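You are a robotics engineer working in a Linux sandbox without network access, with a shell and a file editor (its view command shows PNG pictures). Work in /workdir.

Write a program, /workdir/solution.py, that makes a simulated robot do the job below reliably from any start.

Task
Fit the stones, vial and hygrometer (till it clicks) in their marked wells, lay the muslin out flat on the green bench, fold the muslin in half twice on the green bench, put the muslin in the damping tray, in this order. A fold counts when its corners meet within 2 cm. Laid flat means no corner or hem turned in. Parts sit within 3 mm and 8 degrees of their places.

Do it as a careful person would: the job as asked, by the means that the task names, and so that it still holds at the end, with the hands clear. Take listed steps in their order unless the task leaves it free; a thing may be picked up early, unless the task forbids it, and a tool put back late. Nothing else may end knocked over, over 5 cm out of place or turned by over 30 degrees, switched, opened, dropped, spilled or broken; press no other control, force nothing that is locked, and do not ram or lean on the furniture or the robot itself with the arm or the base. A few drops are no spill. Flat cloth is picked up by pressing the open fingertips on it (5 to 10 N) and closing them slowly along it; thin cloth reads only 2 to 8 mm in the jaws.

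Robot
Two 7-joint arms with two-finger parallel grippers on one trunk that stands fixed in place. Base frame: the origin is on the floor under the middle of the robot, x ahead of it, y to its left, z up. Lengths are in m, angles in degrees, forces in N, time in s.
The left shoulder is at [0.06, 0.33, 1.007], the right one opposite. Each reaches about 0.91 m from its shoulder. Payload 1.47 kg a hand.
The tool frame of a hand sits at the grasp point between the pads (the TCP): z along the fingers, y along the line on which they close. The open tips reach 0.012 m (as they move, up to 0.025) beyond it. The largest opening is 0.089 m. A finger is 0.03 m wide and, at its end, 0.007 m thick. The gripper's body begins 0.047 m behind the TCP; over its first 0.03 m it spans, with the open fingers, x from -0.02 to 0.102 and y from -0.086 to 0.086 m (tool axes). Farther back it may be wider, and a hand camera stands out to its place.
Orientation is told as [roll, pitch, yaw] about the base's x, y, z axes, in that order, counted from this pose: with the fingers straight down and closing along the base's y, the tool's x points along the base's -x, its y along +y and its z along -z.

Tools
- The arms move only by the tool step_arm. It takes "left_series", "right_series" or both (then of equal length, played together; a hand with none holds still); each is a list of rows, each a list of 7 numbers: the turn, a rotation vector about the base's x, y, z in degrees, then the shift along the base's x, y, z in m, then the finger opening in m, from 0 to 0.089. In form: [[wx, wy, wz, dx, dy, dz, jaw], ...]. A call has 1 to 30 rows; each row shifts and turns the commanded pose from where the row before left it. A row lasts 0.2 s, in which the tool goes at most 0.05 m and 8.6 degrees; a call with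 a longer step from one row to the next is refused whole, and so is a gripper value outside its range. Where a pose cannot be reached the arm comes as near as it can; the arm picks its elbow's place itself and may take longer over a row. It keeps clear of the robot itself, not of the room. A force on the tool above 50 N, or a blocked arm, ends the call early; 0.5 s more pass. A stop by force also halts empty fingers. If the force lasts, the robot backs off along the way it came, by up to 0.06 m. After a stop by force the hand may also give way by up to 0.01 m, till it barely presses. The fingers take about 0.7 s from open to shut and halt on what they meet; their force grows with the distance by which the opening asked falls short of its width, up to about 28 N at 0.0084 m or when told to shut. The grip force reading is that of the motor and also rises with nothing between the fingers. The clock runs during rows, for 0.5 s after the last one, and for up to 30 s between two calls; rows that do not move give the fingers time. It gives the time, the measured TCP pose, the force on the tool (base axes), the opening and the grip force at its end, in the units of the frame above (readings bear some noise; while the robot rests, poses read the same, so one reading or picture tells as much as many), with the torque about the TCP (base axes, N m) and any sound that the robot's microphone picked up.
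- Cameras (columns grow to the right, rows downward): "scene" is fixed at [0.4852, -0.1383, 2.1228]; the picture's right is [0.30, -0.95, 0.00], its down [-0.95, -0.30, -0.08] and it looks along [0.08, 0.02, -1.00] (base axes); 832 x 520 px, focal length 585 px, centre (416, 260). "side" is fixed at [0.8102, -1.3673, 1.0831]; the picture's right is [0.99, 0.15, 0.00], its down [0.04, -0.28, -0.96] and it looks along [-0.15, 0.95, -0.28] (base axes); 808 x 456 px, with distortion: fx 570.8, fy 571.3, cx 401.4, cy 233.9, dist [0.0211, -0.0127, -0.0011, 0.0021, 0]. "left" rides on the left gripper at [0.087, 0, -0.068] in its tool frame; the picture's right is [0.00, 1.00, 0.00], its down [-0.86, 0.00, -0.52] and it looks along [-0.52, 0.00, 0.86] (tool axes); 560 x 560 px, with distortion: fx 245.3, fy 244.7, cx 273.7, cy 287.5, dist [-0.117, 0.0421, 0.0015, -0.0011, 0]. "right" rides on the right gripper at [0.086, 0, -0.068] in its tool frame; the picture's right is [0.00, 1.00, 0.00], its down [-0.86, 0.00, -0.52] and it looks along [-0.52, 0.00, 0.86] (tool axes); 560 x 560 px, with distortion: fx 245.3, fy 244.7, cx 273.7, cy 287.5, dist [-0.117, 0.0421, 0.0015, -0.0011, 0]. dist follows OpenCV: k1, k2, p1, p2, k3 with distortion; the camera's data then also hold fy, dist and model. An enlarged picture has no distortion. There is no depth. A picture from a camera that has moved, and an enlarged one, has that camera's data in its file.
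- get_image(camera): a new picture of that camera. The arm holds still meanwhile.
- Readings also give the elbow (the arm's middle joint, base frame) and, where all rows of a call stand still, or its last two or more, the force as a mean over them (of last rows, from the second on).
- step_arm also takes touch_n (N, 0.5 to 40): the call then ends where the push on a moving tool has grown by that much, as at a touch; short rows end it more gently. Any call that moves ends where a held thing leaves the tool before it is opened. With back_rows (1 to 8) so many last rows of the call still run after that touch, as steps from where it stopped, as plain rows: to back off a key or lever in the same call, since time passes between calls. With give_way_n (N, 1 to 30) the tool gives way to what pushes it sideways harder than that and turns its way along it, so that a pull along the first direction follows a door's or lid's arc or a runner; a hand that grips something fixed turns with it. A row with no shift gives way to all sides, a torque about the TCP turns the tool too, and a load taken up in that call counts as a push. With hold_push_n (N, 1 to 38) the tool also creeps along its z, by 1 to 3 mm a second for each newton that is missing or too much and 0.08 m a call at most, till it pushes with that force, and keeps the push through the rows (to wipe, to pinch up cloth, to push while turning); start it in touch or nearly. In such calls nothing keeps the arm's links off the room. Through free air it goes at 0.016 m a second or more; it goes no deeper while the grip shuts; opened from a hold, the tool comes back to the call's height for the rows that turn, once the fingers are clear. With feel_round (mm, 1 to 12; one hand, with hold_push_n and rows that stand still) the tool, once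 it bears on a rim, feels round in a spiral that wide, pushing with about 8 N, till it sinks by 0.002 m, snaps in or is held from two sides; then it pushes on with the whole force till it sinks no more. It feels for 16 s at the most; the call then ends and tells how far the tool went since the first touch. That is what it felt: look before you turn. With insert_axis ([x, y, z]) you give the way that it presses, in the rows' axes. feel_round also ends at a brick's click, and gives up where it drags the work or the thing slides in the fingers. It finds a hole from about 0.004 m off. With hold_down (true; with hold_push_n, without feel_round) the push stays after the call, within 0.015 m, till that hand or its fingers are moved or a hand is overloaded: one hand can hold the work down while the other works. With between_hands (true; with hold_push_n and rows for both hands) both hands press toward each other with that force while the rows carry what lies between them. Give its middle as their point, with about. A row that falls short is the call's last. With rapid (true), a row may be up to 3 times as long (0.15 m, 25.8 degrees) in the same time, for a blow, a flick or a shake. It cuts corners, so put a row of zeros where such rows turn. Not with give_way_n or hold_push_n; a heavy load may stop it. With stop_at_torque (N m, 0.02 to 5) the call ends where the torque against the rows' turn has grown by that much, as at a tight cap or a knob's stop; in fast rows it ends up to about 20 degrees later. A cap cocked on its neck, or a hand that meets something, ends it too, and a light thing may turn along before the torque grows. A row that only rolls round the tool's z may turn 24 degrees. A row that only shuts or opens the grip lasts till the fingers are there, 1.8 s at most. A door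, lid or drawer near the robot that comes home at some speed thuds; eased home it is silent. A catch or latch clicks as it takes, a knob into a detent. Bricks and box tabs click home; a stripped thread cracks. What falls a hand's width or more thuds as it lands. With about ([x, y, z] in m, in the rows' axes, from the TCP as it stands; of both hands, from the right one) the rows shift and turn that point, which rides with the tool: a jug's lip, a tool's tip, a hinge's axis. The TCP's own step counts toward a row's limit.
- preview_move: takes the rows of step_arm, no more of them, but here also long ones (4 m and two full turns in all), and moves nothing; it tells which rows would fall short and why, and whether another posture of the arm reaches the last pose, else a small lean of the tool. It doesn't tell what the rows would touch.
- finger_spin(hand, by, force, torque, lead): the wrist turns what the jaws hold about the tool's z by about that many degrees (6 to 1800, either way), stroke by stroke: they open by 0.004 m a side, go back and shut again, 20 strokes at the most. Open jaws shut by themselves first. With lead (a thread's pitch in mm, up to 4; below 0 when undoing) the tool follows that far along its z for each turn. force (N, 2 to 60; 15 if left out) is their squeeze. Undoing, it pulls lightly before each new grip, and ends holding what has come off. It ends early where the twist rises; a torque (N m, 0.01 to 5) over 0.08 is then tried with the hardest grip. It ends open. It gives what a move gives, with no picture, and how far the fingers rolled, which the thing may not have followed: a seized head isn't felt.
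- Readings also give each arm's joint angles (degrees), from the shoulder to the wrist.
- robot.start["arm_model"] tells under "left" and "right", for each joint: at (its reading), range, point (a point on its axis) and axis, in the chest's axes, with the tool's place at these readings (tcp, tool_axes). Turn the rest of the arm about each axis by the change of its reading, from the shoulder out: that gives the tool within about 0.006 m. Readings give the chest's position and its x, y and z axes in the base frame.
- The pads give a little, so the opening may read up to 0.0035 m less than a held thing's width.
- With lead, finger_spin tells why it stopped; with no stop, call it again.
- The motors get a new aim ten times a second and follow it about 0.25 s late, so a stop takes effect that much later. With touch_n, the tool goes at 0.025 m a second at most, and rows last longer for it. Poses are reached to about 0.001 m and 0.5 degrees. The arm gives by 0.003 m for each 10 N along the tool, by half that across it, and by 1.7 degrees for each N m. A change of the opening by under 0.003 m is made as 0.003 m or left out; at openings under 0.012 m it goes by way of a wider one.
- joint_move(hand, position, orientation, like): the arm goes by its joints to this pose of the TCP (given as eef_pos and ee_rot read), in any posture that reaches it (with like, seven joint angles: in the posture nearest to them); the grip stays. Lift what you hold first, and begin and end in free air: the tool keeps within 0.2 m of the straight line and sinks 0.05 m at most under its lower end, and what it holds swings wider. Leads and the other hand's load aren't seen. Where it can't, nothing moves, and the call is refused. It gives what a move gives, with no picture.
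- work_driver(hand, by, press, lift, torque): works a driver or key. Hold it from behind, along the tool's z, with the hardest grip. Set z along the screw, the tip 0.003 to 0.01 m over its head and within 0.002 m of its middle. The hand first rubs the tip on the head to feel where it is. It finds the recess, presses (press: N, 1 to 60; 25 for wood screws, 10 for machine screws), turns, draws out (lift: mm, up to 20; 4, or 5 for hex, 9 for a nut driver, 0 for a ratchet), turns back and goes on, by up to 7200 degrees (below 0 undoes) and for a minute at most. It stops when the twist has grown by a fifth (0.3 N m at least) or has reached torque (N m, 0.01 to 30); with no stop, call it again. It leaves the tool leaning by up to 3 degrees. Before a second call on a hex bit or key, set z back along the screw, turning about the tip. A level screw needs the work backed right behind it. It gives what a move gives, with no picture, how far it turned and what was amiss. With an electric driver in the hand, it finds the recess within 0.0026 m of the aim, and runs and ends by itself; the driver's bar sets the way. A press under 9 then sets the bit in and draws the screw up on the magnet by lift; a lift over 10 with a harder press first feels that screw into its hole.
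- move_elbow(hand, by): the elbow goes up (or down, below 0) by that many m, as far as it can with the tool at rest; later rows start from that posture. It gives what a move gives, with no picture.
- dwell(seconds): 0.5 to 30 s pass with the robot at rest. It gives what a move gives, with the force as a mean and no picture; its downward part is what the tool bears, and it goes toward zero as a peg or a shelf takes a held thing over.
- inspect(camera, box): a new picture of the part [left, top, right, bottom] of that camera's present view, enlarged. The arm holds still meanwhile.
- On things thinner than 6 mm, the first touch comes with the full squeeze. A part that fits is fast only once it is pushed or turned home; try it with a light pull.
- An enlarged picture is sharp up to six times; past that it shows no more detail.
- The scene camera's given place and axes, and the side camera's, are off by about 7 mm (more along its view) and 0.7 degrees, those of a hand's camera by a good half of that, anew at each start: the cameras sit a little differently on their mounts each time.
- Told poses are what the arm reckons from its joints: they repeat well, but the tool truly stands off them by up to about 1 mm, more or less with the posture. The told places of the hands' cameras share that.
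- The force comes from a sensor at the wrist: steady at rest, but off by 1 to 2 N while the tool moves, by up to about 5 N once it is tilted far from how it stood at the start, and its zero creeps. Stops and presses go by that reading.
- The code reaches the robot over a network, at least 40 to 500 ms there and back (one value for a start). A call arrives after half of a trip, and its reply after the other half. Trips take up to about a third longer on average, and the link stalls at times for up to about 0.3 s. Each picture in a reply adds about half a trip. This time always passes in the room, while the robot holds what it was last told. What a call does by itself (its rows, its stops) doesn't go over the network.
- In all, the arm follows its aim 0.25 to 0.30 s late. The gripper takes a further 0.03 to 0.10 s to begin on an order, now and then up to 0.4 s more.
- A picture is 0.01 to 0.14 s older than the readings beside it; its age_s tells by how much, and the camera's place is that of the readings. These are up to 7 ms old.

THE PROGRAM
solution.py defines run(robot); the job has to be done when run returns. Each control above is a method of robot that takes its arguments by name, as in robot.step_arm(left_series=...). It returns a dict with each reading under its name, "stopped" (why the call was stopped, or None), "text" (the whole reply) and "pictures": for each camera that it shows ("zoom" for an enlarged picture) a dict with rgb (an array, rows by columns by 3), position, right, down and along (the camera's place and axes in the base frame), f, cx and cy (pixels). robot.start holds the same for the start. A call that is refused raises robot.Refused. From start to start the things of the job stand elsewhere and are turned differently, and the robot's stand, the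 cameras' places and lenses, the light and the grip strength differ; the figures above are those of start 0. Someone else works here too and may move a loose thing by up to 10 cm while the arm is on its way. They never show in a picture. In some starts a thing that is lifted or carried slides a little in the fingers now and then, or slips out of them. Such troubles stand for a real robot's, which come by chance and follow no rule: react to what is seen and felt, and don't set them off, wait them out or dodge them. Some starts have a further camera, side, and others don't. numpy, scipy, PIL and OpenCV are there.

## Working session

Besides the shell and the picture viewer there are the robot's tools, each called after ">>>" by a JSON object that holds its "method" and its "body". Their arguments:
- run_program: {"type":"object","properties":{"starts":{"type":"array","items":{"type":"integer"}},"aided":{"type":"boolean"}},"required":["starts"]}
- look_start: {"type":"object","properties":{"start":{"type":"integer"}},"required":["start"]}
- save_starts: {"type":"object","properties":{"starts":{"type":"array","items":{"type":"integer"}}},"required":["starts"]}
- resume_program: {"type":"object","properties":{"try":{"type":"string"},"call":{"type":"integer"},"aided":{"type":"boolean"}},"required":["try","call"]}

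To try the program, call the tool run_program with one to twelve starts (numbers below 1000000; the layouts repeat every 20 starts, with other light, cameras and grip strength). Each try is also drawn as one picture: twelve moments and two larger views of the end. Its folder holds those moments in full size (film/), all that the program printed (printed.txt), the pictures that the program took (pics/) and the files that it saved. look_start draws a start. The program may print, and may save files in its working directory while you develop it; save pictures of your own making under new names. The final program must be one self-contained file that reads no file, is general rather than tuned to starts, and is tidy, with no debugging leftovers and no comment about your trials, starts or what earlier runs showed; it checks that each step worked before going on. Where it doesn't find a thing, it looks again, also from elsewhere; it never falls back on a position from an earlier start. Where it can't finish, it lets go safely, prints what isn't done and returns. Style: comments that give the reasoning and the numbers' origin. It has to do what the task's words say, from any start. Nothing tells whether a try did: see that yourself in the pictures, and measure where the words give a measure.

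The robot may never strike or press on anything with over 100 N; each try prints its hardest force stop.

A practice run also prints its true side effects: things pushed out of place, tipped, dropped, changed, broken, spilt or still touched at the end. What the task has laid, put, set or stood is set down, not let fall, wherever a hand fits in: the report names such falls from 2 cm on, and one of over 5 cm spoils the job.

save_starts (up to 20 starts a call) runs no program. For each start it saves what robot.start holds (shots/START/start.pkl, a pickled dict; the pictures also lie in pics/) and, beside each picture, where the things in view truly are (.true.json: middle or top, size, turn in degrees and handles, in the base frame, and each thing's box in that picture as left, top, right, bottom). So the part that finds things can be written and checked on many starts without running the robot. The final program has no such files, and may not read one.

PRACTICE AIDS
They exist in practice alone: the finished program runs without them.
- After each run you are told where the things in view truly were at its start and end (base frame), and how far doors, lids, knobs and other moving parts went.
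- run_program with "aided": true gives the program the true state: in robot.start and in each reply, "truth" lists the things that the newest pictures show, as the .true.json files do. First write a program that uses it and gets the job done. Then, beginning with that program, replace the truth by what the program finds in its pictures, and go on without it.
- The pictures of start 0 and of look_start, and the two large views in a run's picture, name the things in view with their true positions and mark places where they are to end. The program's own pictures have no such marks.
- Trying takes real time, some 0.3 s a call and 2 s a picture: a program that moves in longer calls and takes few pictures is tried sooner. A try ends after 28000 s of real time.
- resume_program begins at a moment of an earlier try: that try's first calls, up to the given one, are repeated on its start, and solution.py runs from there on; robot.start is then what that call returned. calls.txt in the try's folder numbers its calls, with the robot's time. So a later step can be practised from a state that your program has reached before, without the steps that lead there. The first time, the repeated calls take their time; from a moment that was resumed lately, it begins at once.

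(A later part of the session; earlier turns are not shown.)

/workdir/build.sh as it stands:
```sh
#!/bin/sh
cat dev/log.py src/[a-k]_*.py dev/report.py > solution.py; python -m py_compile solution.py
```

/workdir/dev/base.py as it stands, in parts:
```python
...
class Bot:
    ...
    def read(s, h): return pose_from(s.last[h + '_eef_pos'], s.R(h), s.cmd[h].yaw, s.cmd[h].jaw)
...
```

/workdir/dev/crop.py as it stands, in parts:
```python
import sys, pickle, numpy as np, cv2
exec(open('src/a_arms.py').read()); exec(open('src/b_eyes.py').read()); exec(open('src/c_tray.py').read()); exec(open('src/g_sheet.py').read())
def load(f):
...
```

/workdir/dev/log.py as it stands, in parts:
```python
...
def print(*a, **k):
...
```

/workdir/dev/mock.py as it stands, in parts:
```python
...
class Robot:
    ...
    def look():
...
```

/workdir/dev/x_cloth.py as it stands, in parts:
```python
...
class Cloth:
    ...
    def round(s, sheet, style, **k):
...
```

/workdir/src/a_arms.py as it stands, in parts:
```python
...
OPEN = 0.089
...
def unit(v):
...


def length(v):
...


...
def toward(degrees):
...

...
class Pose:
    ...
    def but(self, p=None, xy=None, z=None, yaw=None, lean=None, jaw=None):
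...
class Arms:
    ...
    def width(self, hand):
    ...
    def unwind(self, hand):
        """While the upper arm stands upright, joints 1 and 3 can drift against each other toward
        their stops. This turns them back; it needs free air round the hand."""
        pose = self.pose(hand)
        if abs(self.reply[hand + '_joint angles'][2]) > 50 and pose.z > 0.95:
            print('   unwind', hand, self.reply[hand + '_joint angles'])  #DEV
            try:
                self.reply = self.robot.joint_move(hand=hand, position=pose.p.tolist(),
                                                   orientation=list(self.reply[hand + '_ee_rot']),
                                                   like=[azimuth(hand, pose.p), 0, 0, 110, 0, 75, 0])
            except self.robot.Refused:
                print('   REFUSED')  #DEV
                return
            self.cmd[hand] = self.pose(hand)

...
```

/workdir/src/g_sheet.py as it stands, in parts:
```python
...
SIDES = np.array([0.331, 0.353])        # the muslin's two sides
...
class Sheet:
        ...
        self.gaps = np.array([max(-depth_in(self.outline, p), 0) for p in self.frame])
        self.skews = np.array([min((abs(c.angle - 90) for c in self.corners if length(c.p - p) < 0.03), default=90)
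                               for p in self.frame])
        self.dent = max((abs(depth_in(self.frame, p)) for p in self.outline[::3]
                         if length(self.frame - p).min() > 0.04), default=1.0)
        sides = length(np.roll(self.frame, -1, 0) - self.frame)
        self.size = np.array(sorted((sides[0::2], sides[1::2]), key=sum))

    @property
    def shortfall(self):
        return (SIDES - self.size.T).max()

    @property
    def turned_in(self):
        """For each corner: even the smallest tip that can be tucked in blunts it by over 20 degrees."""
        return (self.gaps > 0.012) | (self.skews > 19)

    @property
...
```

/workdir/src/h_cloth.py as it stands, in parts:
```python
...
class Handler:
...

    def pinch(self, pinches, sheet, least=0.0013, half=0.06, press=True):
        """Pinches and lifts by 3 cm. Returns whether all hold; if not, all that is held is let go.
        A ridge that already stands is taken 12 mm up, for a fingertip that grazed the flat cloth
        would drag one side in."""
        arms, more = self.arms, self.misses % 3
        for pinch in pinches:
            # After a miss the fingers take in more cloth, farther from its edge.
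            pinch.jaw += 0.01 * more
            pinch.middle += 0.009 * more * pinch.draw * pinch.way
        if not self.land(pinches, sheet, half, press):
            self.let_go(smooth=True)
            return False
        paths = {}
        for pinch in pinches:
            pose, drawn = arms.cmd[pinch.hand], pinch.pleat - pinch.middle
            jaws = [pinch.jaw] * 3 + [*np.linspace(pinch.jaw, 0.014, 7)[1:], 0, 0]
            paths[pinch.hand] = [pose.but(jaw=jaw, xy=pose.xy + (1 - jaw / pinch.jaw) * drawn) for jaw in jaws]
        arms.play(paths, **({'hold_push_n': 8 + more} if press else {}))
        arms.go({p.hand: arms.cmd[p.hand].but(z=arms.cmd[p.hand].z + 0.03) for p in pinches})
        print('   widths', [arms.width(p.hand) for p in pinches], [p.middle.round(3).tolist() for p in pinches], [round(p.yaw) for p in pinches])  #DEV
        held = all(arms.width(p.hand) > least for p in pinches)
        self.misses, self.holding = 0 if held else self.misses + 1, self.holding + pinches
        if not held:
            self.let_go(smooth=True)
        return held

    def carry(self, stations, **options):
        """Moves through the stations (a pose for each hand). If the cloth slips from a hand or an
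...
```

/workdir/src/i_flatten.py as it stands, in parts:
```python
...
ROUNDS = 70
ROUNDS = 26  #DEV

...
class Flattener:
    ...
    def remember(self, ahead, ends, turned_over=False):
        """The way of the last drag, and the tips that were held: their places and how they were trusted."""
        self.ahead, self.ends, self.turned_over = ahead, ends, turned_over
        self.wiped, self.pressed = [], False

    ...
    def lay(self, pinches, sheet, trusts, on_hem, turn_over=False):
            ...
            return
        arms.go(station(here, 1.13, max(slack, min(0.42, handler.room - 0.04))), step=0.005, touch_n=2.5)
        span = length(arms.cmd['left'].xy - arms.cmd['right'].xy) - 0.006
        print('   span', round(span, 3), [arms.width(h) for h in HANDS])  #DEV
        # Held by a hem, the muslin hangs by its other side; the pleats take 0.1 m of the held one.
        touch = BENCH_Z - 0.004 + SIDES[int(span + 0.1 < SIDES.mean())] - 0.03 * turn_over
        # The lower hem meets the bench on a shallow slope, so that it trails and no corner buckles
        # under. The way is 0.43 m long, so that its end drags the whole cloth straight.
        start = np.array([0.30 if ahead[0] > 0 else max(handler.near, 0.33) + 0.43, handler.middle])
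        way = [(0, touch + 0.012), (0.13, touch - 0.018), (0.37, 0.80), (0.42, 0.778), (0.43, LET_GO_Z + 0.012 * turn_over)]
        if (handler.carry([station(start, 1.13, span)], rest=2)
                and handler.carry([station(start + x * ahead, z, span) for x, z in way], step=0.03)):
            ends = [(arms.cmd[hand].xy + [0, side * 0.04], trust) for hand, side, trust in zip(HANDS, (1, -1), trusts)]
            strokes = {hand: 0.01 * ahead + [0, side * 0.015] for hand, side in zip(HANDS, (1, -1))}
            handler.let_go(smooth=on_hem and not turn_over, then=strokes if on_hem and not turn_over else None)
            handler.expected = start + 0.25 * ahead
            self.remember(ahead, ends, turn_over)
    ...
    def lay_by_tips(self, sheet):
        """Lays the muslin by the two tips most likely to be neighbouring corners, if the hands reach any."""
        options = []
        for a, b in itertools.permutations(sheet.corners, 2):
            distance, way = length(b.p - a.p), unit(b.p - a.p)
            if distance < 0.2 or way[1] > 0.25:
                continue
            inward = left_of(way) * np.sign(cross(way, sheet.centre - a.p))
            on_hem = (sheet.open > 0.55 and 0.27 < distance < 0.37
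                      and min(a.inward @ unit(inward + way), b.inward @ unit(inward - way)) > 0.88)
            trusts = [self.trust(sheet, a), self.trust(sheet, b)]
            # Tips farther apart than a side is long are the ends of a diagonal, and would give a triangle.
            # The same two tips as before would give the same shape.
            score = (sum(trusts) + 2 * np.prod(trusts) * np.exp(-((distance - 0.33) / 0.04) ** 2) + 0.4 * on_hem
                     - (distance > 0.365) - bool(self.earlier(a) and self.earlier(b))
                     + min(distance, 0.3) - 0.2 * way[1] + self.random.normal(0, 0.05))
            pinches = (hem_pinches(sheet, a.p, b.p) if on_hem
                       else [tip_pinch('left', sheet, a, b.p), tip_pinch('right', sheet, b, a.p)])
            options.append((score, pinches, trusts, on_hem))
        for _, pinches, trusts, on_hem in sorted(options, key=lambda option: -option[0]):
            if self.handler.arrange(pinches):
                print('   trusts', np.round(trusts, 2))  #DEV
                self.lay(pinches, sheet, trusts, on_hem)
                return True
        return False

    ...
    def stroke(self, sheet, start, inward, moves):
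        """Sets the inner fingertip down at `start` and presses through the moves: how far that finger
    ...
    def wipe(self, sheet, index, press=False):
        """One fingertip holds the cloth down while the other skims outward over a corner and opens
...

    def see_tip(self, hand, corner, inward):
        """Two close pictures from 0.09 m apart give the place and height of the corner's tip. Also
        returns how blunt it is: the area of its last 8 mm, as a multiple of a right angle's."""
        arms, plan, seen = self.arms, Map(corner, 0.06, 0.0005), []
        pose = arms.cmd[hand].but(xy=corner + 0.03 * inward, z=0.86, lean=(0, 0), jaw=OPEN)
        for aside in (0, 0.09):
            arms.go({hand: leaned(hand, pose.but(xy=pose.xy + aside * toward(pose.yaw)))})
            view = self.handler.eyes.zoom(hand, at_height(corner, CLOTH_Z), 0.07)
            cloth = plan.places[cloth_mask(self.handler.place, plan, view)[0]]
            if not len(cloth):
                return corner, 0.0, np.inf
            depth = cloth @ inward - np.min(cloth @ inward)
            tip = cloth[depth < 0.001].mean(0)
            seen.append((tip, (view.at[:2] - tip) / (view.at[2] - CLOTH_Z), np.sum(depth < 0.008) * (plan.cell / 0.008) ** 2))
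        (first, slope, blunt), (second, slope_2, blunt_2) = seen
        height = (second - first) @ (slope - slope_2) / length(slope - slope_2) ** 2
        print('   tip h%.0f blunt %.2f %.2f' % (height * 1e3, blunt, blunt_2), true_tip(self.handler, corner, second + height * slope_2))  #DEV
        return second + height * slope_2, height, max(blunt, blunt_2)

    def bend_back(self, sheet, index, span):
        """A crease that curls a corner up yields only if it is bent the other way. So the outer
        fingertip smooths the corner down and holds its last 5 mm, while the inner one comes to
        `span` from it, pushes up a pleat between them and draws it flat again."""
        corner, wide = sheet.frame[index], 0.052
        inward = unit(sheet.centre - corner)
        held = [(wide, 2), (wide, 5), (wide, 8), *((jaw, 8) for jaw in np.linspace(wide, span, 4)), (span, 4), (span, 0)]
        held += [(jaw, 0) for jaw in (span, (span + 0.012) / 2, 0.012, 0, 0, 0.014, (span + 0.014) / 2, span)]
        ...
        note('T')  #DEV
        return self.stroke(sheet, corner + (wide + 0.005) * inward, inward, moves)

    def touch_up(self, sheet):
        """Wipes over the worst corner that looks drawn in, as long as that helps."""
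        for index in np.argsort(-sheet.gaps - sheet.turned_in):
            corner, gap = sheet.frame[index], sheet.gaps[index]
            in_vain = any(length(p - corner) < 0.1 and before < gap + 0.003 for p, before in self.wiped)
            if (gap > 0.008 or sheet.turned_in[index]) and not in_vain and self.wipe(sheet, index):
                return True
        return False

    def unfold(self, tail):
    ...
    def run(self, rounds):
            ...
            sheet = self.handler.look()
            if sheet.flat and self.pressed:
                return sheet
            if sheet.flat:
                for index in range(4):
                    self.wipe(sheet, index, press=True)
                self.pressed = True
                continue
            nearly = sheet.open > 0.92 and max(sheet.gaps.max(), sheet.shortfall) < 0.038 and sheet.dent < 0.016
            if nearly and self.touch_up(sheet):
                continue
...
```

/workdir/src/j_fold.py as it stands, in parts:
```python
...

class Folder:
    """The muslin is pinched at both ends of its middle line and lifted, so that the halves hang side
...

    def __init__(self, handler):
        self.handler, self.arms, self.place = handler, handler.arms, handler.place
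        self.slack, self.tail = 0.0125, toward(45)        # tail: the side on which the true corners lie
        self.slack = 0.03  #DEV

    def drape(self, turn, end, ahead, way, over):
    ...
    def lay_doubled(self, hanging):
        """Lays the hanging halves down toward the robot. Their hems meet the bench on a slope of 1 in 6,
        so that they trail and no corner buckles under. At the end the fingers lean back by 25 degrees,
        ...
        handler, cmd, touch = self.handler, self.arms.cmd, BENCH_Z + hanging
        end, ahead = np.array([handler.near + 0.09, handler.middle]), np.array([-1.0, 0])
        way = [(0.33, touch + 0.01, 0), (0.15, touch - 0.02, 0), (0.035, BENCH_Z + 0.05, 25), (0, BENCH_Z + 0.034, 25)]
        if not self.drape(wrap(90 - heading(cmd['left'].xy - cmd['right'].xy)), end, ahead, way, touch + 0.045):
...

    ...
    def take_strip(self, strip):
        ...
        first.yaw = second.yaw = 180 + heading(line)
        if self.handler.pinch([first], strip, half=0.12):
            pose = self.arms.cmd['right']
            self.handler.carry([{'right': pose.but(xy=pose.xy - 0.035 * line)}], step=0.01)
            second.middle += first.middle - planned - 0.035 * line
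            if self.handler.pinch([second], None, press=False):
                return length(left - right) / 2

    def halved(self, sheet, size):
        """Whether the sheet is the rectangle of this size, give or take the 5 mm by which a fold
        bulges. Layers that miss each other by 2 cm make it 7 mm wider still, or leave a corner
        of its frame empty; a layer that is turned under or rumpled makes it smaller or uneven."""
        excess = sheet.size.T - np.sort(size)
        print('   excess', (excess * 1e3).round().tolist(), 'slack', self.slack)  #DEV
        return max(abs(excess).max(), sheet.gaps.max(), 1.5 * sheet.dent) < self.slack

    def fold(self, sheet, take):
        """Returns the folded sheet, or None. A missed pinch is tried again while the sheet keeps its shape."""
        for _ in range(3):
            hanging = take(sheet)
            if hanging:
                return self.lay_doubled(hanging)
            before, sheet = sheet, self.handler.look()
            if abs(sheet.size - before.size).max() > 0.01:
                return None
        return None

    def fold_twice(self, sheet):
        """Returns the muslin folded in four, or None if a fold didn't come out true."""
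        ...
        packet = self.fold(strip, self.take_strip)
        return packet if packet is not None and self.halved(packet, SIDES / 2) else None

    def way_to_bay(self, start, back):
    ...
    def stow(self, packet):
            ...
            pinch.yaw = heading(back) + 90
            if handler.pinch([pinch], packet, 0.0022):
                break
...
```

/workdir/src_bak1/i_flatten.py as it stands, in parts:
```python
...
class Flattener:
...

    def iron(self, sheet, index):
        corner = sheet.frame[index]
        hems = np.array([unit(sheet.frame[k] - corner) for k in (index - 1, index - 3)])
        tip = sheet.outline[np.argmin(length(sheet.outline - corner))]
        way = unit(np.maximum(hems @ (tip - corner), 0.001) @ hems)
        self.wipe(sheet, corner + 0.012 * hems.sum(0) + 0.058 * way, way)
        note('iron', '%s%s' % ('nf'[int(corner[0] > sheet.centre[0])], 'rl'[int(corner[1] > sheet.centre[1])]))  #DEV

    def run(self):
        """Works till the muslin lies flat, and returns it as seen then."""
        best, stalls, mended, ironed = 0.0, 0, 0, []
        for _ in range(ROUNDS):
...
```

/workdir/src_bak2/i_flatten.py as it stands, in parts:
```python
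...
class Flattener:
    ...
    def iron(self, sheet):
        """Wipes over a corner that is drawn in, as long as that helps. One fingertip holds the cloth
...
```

View /workdir/v/m.png

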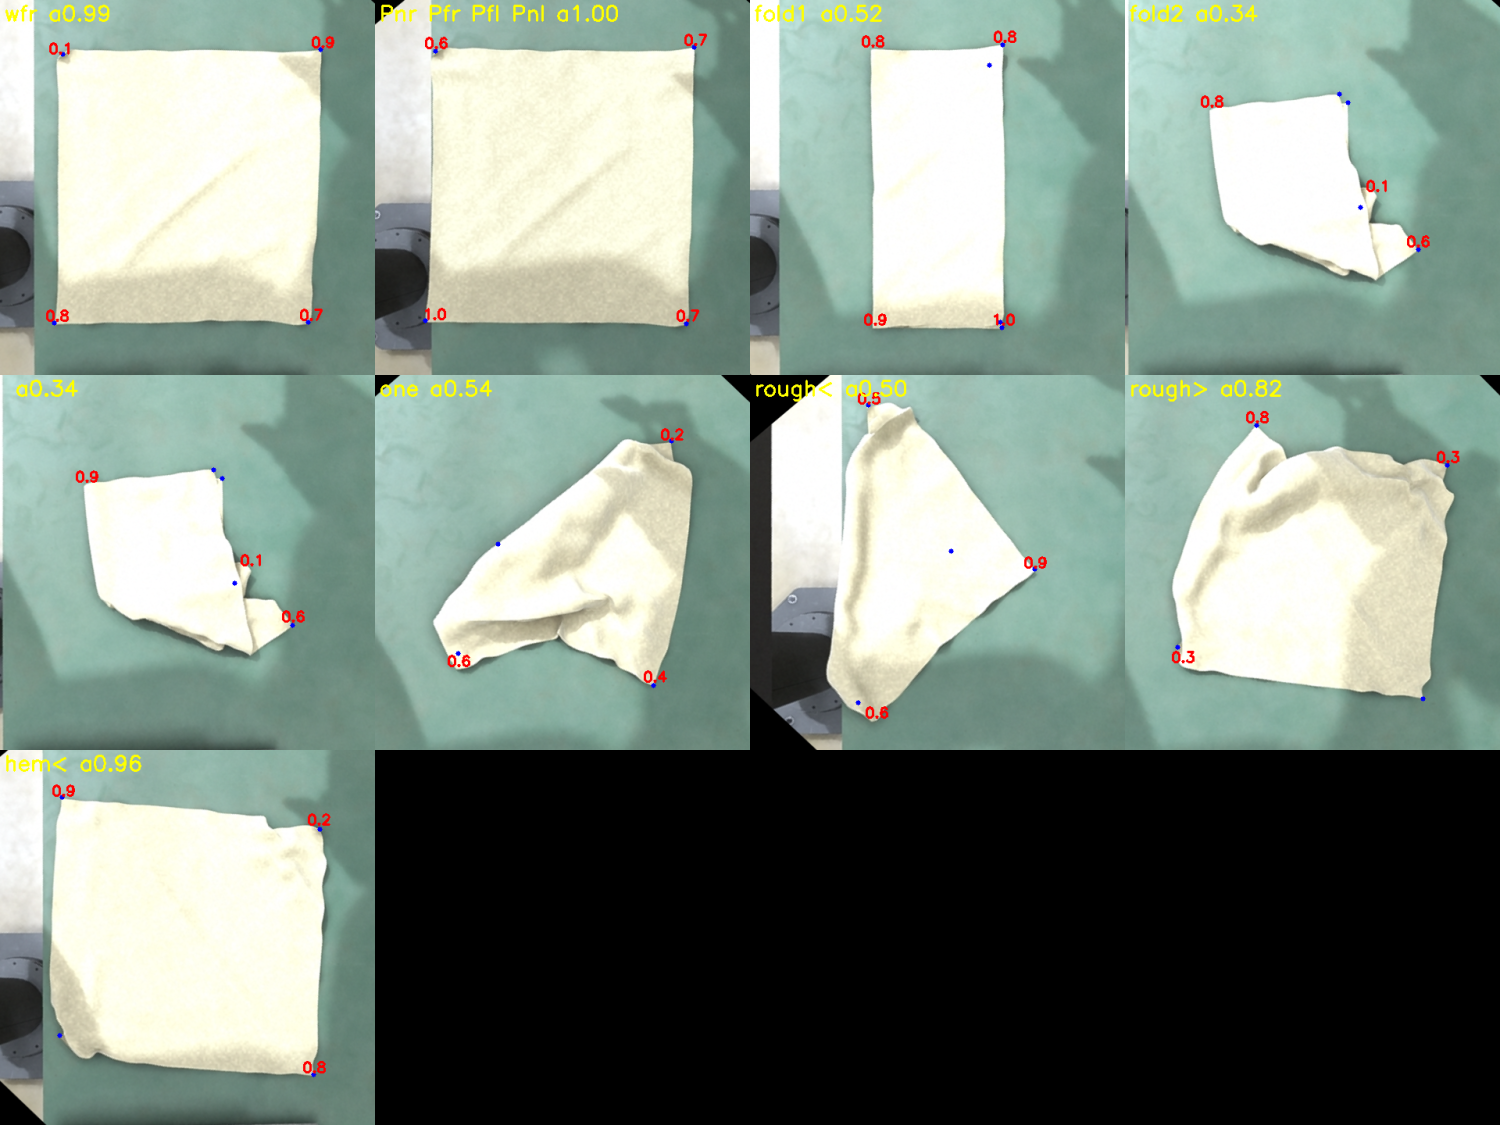

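```bash
cd /workdir; cp -r src src_bak5; python - <<'E'
import re
def sub(f, a, b):
    s=open(f).read(); assert s.count(a)==1, (f, a, s.count(a)); open(f,'w').write(s.replace(a,b))

sub('src/a_arms.py', '''        """While the upper arm stands upright, joints 1 and 3 can drift against each other toward
        their stops. This turns them back; it needs free air round the hand."""
        pose = self.pose(hand)
        if abs(self.reply[hand + '_joint angles'][2]) > 50 and pose.z > 0.95:''',
'''        """While the upper arm stands upright, joints 1 and 3 can drift against each other toward their
        stops, and a wrist that was straight can come out bent the other way. This turns them back;
        it needs free air round the hand."""
        pose, joints = self.pose(hand), self.reply[hand + '_joint angles']
        if (abs(joints[2]) > 50 or joints[5] < 0) and pose.z > 0.95:''')

sub('src/h_cloth.py', 'def pinch(self, pinches, sheet, least=0.0013, half=0.06, press=True):', 'def pinch(self, pinches, sheet, widths=(0.0013, OPEN), half=0.06, press=True):')
sub('src/h_cloth.py', 'held = all(arms.width(p.hand) > least for p in pinches)', 'held = all(widths[0] < arms.width(p.hand) < widths[1] for p in pinches)')

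sub('src/i_flatten.py', 'max(handler.near, 0.33) + 0.43', 'max(handler.near + 0.04, 0.33) + 0.43')
sub('src/i_flatten.py', 'self.wiped, self.pressed = [], False', 'self.wiped, self.curled = [], None')
sub('src/i_flatten.py', '''    def see_tip(self, hand, corner, inward):
        """Two close pictures from 0.09 m apart give the place and height of the corner's tip. Also
        returns how blunt it is: the area of its last 8 mm, as a multiple of a right angle's."""
''', '''    def curls_up(self, hand, corner, inward):
        """Whether the corner's tip stands over 5 mm high, by two close pictures from 0.09 m apart, or
        leans back so that its last 8 mm cover twice the area of a right angle's."""
''')
sub('src/i_flatten.py', "return corner, 0.0, np.inf", "return False")
sub('src/i_flatten.py', "return second + height * slope_2, height, max(blunt, blunt_2)", "return height > 0.005 or max(blunt, blunt_2) > 2")
sub('src/i_flatten.py', '''    def bend_back(self, sheet, index, span):
        """A crease that curls a corner up yields only if it is bent the other way. So the outer
        fingertip smooths the corner down and holds its last 5 mm, while the inner one comes to
        `span` from it, pushes up a pleat between them and draws it flat again."""
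        corner, wide = sheet.frame[index], 0.052
''', '''    def iron(self, sheet, index):
        """Presses the ripples out toward the corner. Returns whether it curls up afterwards."""
        hand, corner = self.wipe(sheet, index, press=True), sheet.frame[index]
        return bool(hand) and self.curls_up(hand, corner, unit(sheet.centre - corner))

    def bend_back(self, sheet, index):
        """A crease that curls a corner up yields only if it is bent the other way. So the outer
        fingertip smooths the corner down and holds its last 5 mm, while the inner one comes to
        24 mm from it, pushes up a pleat between them and draws it flat again."""
        corner, wide, span = sheet.frame[index], 0.052, 0.024
''')
sub('src/i_flatten.py', '''        return self.stroke(sheet, corner + (wide + 0.005) * inward, inward, moves)
''', '''        self.stroke(sheet, corner + (wide + 0.005) * inward, inward, moves)

    def straighten(self, sheet, corner):
        """Bends a curled corner back and irons it, up to three times."""
        for _ in range(3):
            self.bend_back(sheet, sheet.nearest(corner))
            sheet = self.handler.look()
            if not self.iron(sheet, sheet.nearest(corner)):
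                return
            sheet = self.handler.look()
''')
sub('src/i_flatten.py', '''            if sheet.flat and self.pressed:
                return sheet
            if sheet.flat:
                for index in range(4):
                    self.wipe(sheet, index, press=True)
                self.pressed = True
                continue
            nearly = sheet.open > 0.92 and max(sheet.gaps.max(), sheet.shortfall) < 0.038 and sheet.dent < 0.016
''', '''            if self.curled is None and sheet.rippled:
                self.wiped = []
                self.curled = [corner for index, corner in enumerate(sheet.frame) if self.iron(sheet, index)]
                continue
            if self.curled and sheet.shortfall < 0.018 and sheet.dent < 0.012:
                self.straighten(sheet, self.curled.pop())
                continue
            if self.curled is not None and sheet.flat:
                return sheet
            nearly = sheet.open > 0.92 and max(sheet.gaps.max(), sheet.shortfall) < 0.038 and sheet.dent < 0.016
''')
sub('src/g_sheet.py', '''    @property
    def flat(self):''', '''    def nearest(self, corner):
        return int(np.argmin(length(self.frame - corner)))

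    @property
    def rippled(self):
        """All four corners show, and the rest may be no more than ripples that draw the hems in."""
        return self.skews.max() <= 19 and self.gaps.max() < 0.018 and self.dent < 0.016 and self.shortfall < 0.028

    @property
    def flat(self):''')

sub('src/j_fold.py', '''        self.slack, self.tail = 0.0125, toward(45)        # tail: the side on which the true corners lie
        self.slack = 0.03  #DEV
''', '''        self.tail = toward(45)          # the side on which the true corners lie
''')
sub('src/j_fold.py', 'handler.near + 0.09, handler.middle]), np.array([-1.0, 0])', 'handler.near + 0.12, handler.middle]), np.array([-1.0, 0])')
sub('src/j_fold.py', 'way = [(0.33, touch + 0.01, 0)', 'way = [(0.31, touch + 0.01, 0)')
sub('src/j_fold.py', 'slope of 1 in 6', 'slope of 1 in 5')
sub('src/j_fold.py', '''        if self.handler.pinch([first], strip, half=0.12):
            pose = self.arms.cmd['right']
            self.handler.carry([{'right': pose.but(xy=pose.xy - 0.035 * line)}], step=0.01)
            second.middle += first.middle - planned - 0.035 * line
            if self.handler.pinch([second], None, press=False):
                return length(left - right) / 2
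''', '''        if not self.handler.pinch([first], strip, TWO_LAYERS, half=0.12):
            return None
        pose = self.arms.cmd['right']
        second.middle += first.middle - planned - 0.035 * line
        if (self.handler.carry([{'right': pose.but(xy=pose.xy - 0.035 * line)}], step=0.01)
                and self.handler.pinch([second], None, TWO_LAYERS, press=False)):
            return length(left - right) / 2
''')
sub('src/j_fold.py', 'class Folder:', '''TWO_LAYERS = (0.00225, 0.007)   # what the jaws read on a pleat of two layers; one layer reads 0.002


class Folder:''')
sub('src/j_fold.py', '''    def halved(self, sheet, size):
        """Whether the sheet is the rectangle of this size, give or take the 5 mm by which a fold
        bulges. Layers that miss each other by 2 cm make it 7 mm wider still, or leave a corner
        of its frame empty; a layer that is turned under or rumpled makes it smaller or uneven."""
        excess = sheet.size.T - np.sort(size)
        print('   excess', (excess * 1e3).round().tolist(), 'slack', self.slack)  #DEV
        return max(abs(excess).max(), sheet.gaps.max(), 1.5 * sheet.dent) < self.slack
''', '''    def halved(self, sheet, size, shrunk=0.01):
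        """Whether the sheet is the rectangle of this size. The fold's bulge adds 5 mm, and layers that
        miss each other by 2 cm add 10 mm more or leave a corner of its frame empty. A layer that is
        turned under or rumpled makes it smaller or uneven."""
        excess = sheet.size.T - np.sort(size)
        print('   excess', (excess * 1e3).round().tolist())  #DEV
        return -shrunk < excess.min() and max(excess.max(), sheet.gaps.max(), 2 * sheet.dent) < 0.016
''')
sub('src/j_fold.py', '''        """Returns the folded sheet, or None. A missed pinch is tried again while the sheet keeps its shape."""
        for _ in range(3):
            hanging = take(sheet)
            if hanging:
                return self.lay_doubled(hanging)
            before, sheet = sheet, self.handler.look()
            if abs(sheet.size - before.size).max() > 0.01:
                return None
''', '''        """Returns the folded sheet, or None. A missed pinch is tried again while the sheet keeps its
        shape, but for a pleat that was left in its middle, which the next pinch takes in."""
        first = sheet
        for _ in range(5):
            hanging = take(sheet)
            if hanging:
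                return self.lay_doubled(hanging)
            sheet = self.handler.look()
            if not first.open - 0.07 < sheet.open < first.open + 0.02 or sheet.gaps.max() > 0.016:
                return None
''')
sub('src/j_fold.py', "handler.pinch([pinch], packet, 0.0022)", "handler.pinch([pinch], packet, (TWO_LAYERS[0], OPEN))")
sub('src/j_fold.py', "and self.halved(packet, SIDES / 2)\n", "and self.halved(packet, SIDES / 2, shrunk=0.02)\n")
E
grep -n "hanging" src/j_fold.py | head -20; ./build.sh; cat dev/mock.py | head -60
```

```text
32:    def lay_doubled(self, hanging):
33:        """Lays the hanging halves down toward the robot. Their hems meet the bench on a slope of 1 in 5,
36:        handler, cmd, touch = self.handler, self.arms.cmd, BENCH_Z + hanging
45:        handler.expected = end - hanging / 2 * ahead
90:            hanging = take(sheet)
91:            if hanging:
92:                return self.lay_doubled(hanging)
import os, sys, glob, pickle, traceback
src = open('solution.py').read(); os.makedirs('/tmp/mock', exist_ok=True)
runs = {r: [pickle.load(open(f'{r}/look{n}.pkl', 'rb'))['outline'] for n in range(1, 1 + len(glob.glob(r + '/look*.pkl')))] for r in sorted(glob.glob(sys.argv[1]))}
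start = pickle.load(open('shots/7/start.pkl', 'rb')); os.chdir('/tmp/mock')
exec(src)
import builtins
SKIP, INSET, BACK, STOW = 0.008, 0.014, False, 0.005
class Robot:
    class Refused(Exception): pass
    def __init__(s):
        s.start = start; s.r = dict(start); s.t = 0; s.short = []
    def step_arm(s, touch_n=None, hold_push_n=None, **series):
        r = dict(s.r, stopped=None, text='')
        for k, rows in series.items():
            h = k.split('_')[0]; p = np.array(r[h + '_eef_pos']); R = Rotation.from_euler('xyz', r[h + '_ee_rot'], degrees=True)
            assert len(rows) <= 30
            for n, row in enumerate(rows):
                assert length(row[3:6]) <= 0.05 and length(row[:3]) <= 8.6 and np.isfinite(row).all(), row
                p = p + row[3:6]; R = Rotation.from_rotvec(row[:3], degrees=True) * R
                q = Pose.from_axes(p, R.as_matrix() @ FINGERS_DOWN, 0, 0)
                if spare_reach(h, q) < 0.003: s.short.append((h, p.round(2), q.lean.round(), round(spare_reach(h, q), 3)))
                r[h + '_width'] = max(row[6], 0.004)
                if touch_n and (p[2] < 0.756 or (len(series) == 2 and n == 6)): r['stopped'] = 'touch'; break
            r[h + '_eef_pos'] = p; r[h + '_ee_rot'] = R.as_euler('xyz', degrees=True)
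        s.r = r; return r
Q = np.array([0.47, 0.1]) + 0.087 * SQUARE
def make(mid=None):
    robot = Robot(); place = Workplace(robot)
    place.bench = np.array([[0.19, -0.77], [0.97, -0.77], [0.97, 0.18], [0.74, 0.41], [0.19, 0.41]]); place.tray = Tray(0.39, -0.42, 163)
    place.see_tray = lambda: None
    h = Handler(place); h.shift_seen = lambda *a: np.zeros(2)
    return robot, h

for DEEP in (0,):
  for name, outlines in runs.items():
    robot, h = make(); f = Flattener(h); seq = iter(outlines); out = []
    def look():
        out.append(' '.join(NOTES) + ('!%d' % len(robot.short) if robot.short else '')); NOTES.clear(); robot.short.clear()
        s = Sheet(next(seq)); h.look_at('right', s.centre); out.append('%.2f' % s.open); return s
    h.look = look
    try:
        sheet = f.run(range(len(outlines)))
        F = Folder(h); F.halved = lambda *a: True; out.append('FLAT'); h.look = lambda: Sheet(np.array([p for a, b in zip(Q, np.roll(Q, -1, 0)) for p in np.linspace(a, b, 170)])); out.append(str(F.stow(h.look())) + str(robot.short)); f.unfold(F.tail)
    except Failed: pass
    except Exception: builtins.print(traceback.format_exc())
    builtins.print(name[-3:], ' '.join(out))
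```

```bash
cd /workdir; sed -i 's/^ROUNDS = 26  #DEV/ROUNDS = 32  #DEV/' src/i_flatten.py; sed -i 's/h.shift_seen = lambda \*a: np.zeros(2)/h.shift_seen = lambda *a: np.zeros(2); Flattener.curls_up = lambda *a: np.random.rand() < 0.2/; s/F.halved = lambda \*a: True/F.halved = lambda *a, **k: True/' dev/mock.py; ./build.sh; python dev/mock.py 'runs/039*' 2>&1 | cut -c1-400
```

```text
324  0.16 one 0.26 one 0.31 rough< 0.30 rough> 0.47 rough< 0.79 quart> 0.95 wnr 0.77 hem> 0.76 hem> 0.97 Pnl Pnr Pfr Pfl 0.97 hem< 0.85 flip> 0.74 wnl wnr 0.74 hem< 0.99 Pnl Pnr Pfr Pfl 0.99 FLAT False[]
Traceback (most recent call last):
  File "/workdir/dev/mock.py", line 42, in <module>
    sheet = f.run(range(len(outlines)))
  File "<string>", line 1512, in run
  File "/workdir/dev/mock.py", line 39, in look
    s = Sheet(next(seq)); h.look_at('right', s.centre); out.append('%.2f' % s.open); return s
              ~~~~^^^^^
StopIteration

325 tray one 0.20 one 0.38 rough> 0.48 rough> 0.45 rough>!4 0.38 rough< 0.59 quart> 0.91 flip< 0.92 wnr 0.74 hem> 0.73 hem> 0.95 Pnr Pfr Pfl Pnl 0.94 hem< 0.72 hem< 0.72 hem> 0.97 Pnl Pnr Pfr Pfl 0.99 T 1.00 Pnl 0.51 rough< 0.26 one 0.24 one
326  0.18 one 0.22 rough> 0.39 rough< 0.46 rough< 0.44 rough< 0.43 rough< 0.47 one 0.32 rough>!1 0.43 rough< 0.86 flip> 0.71 wnl wnr 0.69 hem< 1.00 wnr 1.00 wfl 1.00 wfl 1.01 flip> 0.75 wnl wnr 0.75 hem< 0.98 wnl 0.99 wfr 0.99 Pnr Pfr Pfl Pnl 1.00 FLAT False[]
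Traceback (most recent call last):
  File "/workdir/dev/mock.py", line 42, in <module>
    sheet = f.run(range(len(outlines)))
  File "<string>", line 1512, in run
  File "/workdir/dev/mock.py", line 39, in look
    s = Sheet(next(seq)); h.look_at('right', s.centre); out.append('%.2f' % s.open); return s
              ~~~~^^^^^
StopIteration

327 tray one 0.16 one 0.16 one 0.51 rough< 0.65 hem> 0.99 Pnl Pnr Pfr Pfl 1.01 T!2 0.52 Pfr 0.27 one 0.24 one
328  0.18 one 0.32 rough> 0.46 rough< 0.46 rough< 0.41 rough>!2 0.53 rough> 0.41 rough> 0.33 rough> 0.33 one 0.33 rough< 0.38 rough> 0.33 rough< 0.29 rough< 0.55 rough> 0.76 hem< 0.83 flip> 0.63 wnl wnr 0.65 hem< 0.94 Pnr Pfr Pfl Pnl 0.93 hem> 0.95 wnr 0.95 wnr 0.95 wnl 0.96 flip< 0.75 wfl wfr 0.74
Traceback (most recent call last):
  File "/workdir/dev/mock.py", line 42, in <module>
    sheet = f.run(range(len(outlines)))
  File "<string>", line 1512, in run
  File "/workdir/dev/mock.py", line 39, in look
    s = Sheet(next(seq)); h.look_at('right', s.centre); out.append('%.2f' % s.open); return s
              ~~~~^^^^^
StopIteration

329 hem> 0.20 one 0.36 rough> 0.59 hem> 0.62 hem> 0.86 flip< 0.65 wfl wfr!4 0.65 hem> 1.01 wfl 1.01 Pnl Pnr Pfr Pfl 1.01 T 1.02 Pnr 0.52 rough< 0.27 rough> 0.25 
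330  0.17 one 0.44 one 0.44 rough> 0.41 rough> 0.40 rough< 0.63 quart> 0.98 Pnl Pnr Pfr Pfl 0.98 T 0.95 Pnr 0.93 wfr 0.94 hem< 0.95 flip> 0.93 wnl wnr 0.68 hem< 0.68 hem> 1.00 wnl 1.00 wfr 1.00 wnl 1.00 flip< 0.73 wfl wfr 0.74 hem> 1.01 wfl 1.01 Pnl Pnr Pfr Pfl 1.01 FLAT False[]
331 tray one 0.22 one 0.32 rough> 0.43 rough< 0.64 quart> 0.94 wfr 0.94 wfr 0.95 Pnr Pfr Pfl Pnl 0.92 hem> 0.67 hem< 0.67 hem> 0.66 hem> 0.97 Pnl Pnr Pfr Pfl 0.97 flip< 0.72 wfl wfr 0.72 hem> 0.96 Pnr Pfr Pfl Pnl 0.96 hem< 0.98 Pnr Pfr Pfl Pnl 0.74 hem> 0.73 hem> 0.98 Pnl Pnr Pfr Pfl 0.97 hem< 0.98 wfr 0.98 Pnl Pnr Pfr Pfl 0.74 hem< 0.73
332 hem> 0.19 one 0.39 rough< 0.53 rough< 0.58 hem< 0.62 quart> 0.91 hem< 0.91 quart> 0.88 flip< 0.51 rough> 0.47 rough< 0.49 rough> 0.42 one 0.32 rough< 0.43 rough> 0.88 flip< 0.60 wfl wfr 0.61 hem> 0.45 rough> 0.49 rough< 0.41 one 0.32 rough> 0.31 rough> 0.29 rough> 0.29 one 0.23 rough> 0.26
333 one 0.16 one 0.16 one 0.40 rough< 0.39 rough> 0.46 rough< 0.85 flip> 0.84 wnl wnr 0.84 hem< 0.98 Pnr Pfr Pfl Pnl 0.98 hem> 1.00 Pnl Pnr Pfr Pfl 1.00 FLAT False[]
Traceback (most recent call last):
  File "/workdir/dev/mock.py", line 42, in <module>
    sheet = f.run(range(len(outlines)))
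  File "<string>", line 1512, in run
  File "/workdir/dev/mock.py", line 39, in look
    s = Sheet(next(seq)); h.look_at('right', s.centre); out.append('%.2f' % s.open); return s
              ~~~~^^^^^
StopIteration

334 tray one 0.20 one 0.35 rough> 0.47 rough< 0.80 hem> 0.92 wnr 0.94 Pnl Pnr Pfr Pfl 0.95 T 0.97 Pnl 0.99 T 0.51 Pnl 0.27 one 0.25 
Traceback (most recent call last):
  File "/workdir/dev/mock.py", line 42, in <module>
    sheet = f.run(range(len(outlines)))
  File "<string>", line 1512, in run
  File "/workdir/dev/mock.py", line 39, in look
    s = Sheet(next(seq)); h.look_at('right', s.centre); out.append('%.2f' % s.open); return s
              ~~~~^^^^^
StopIteration

335  0.18 one 0.31 rough> 0.30 rough> 0.48 rough< 0.95 wfl 0.96 Pnl Pnr Pfr Pfl 0.97 T 0.97 Pfl 1.00 T 0.52 Pfl 0.27 rough< 0.25 one
```

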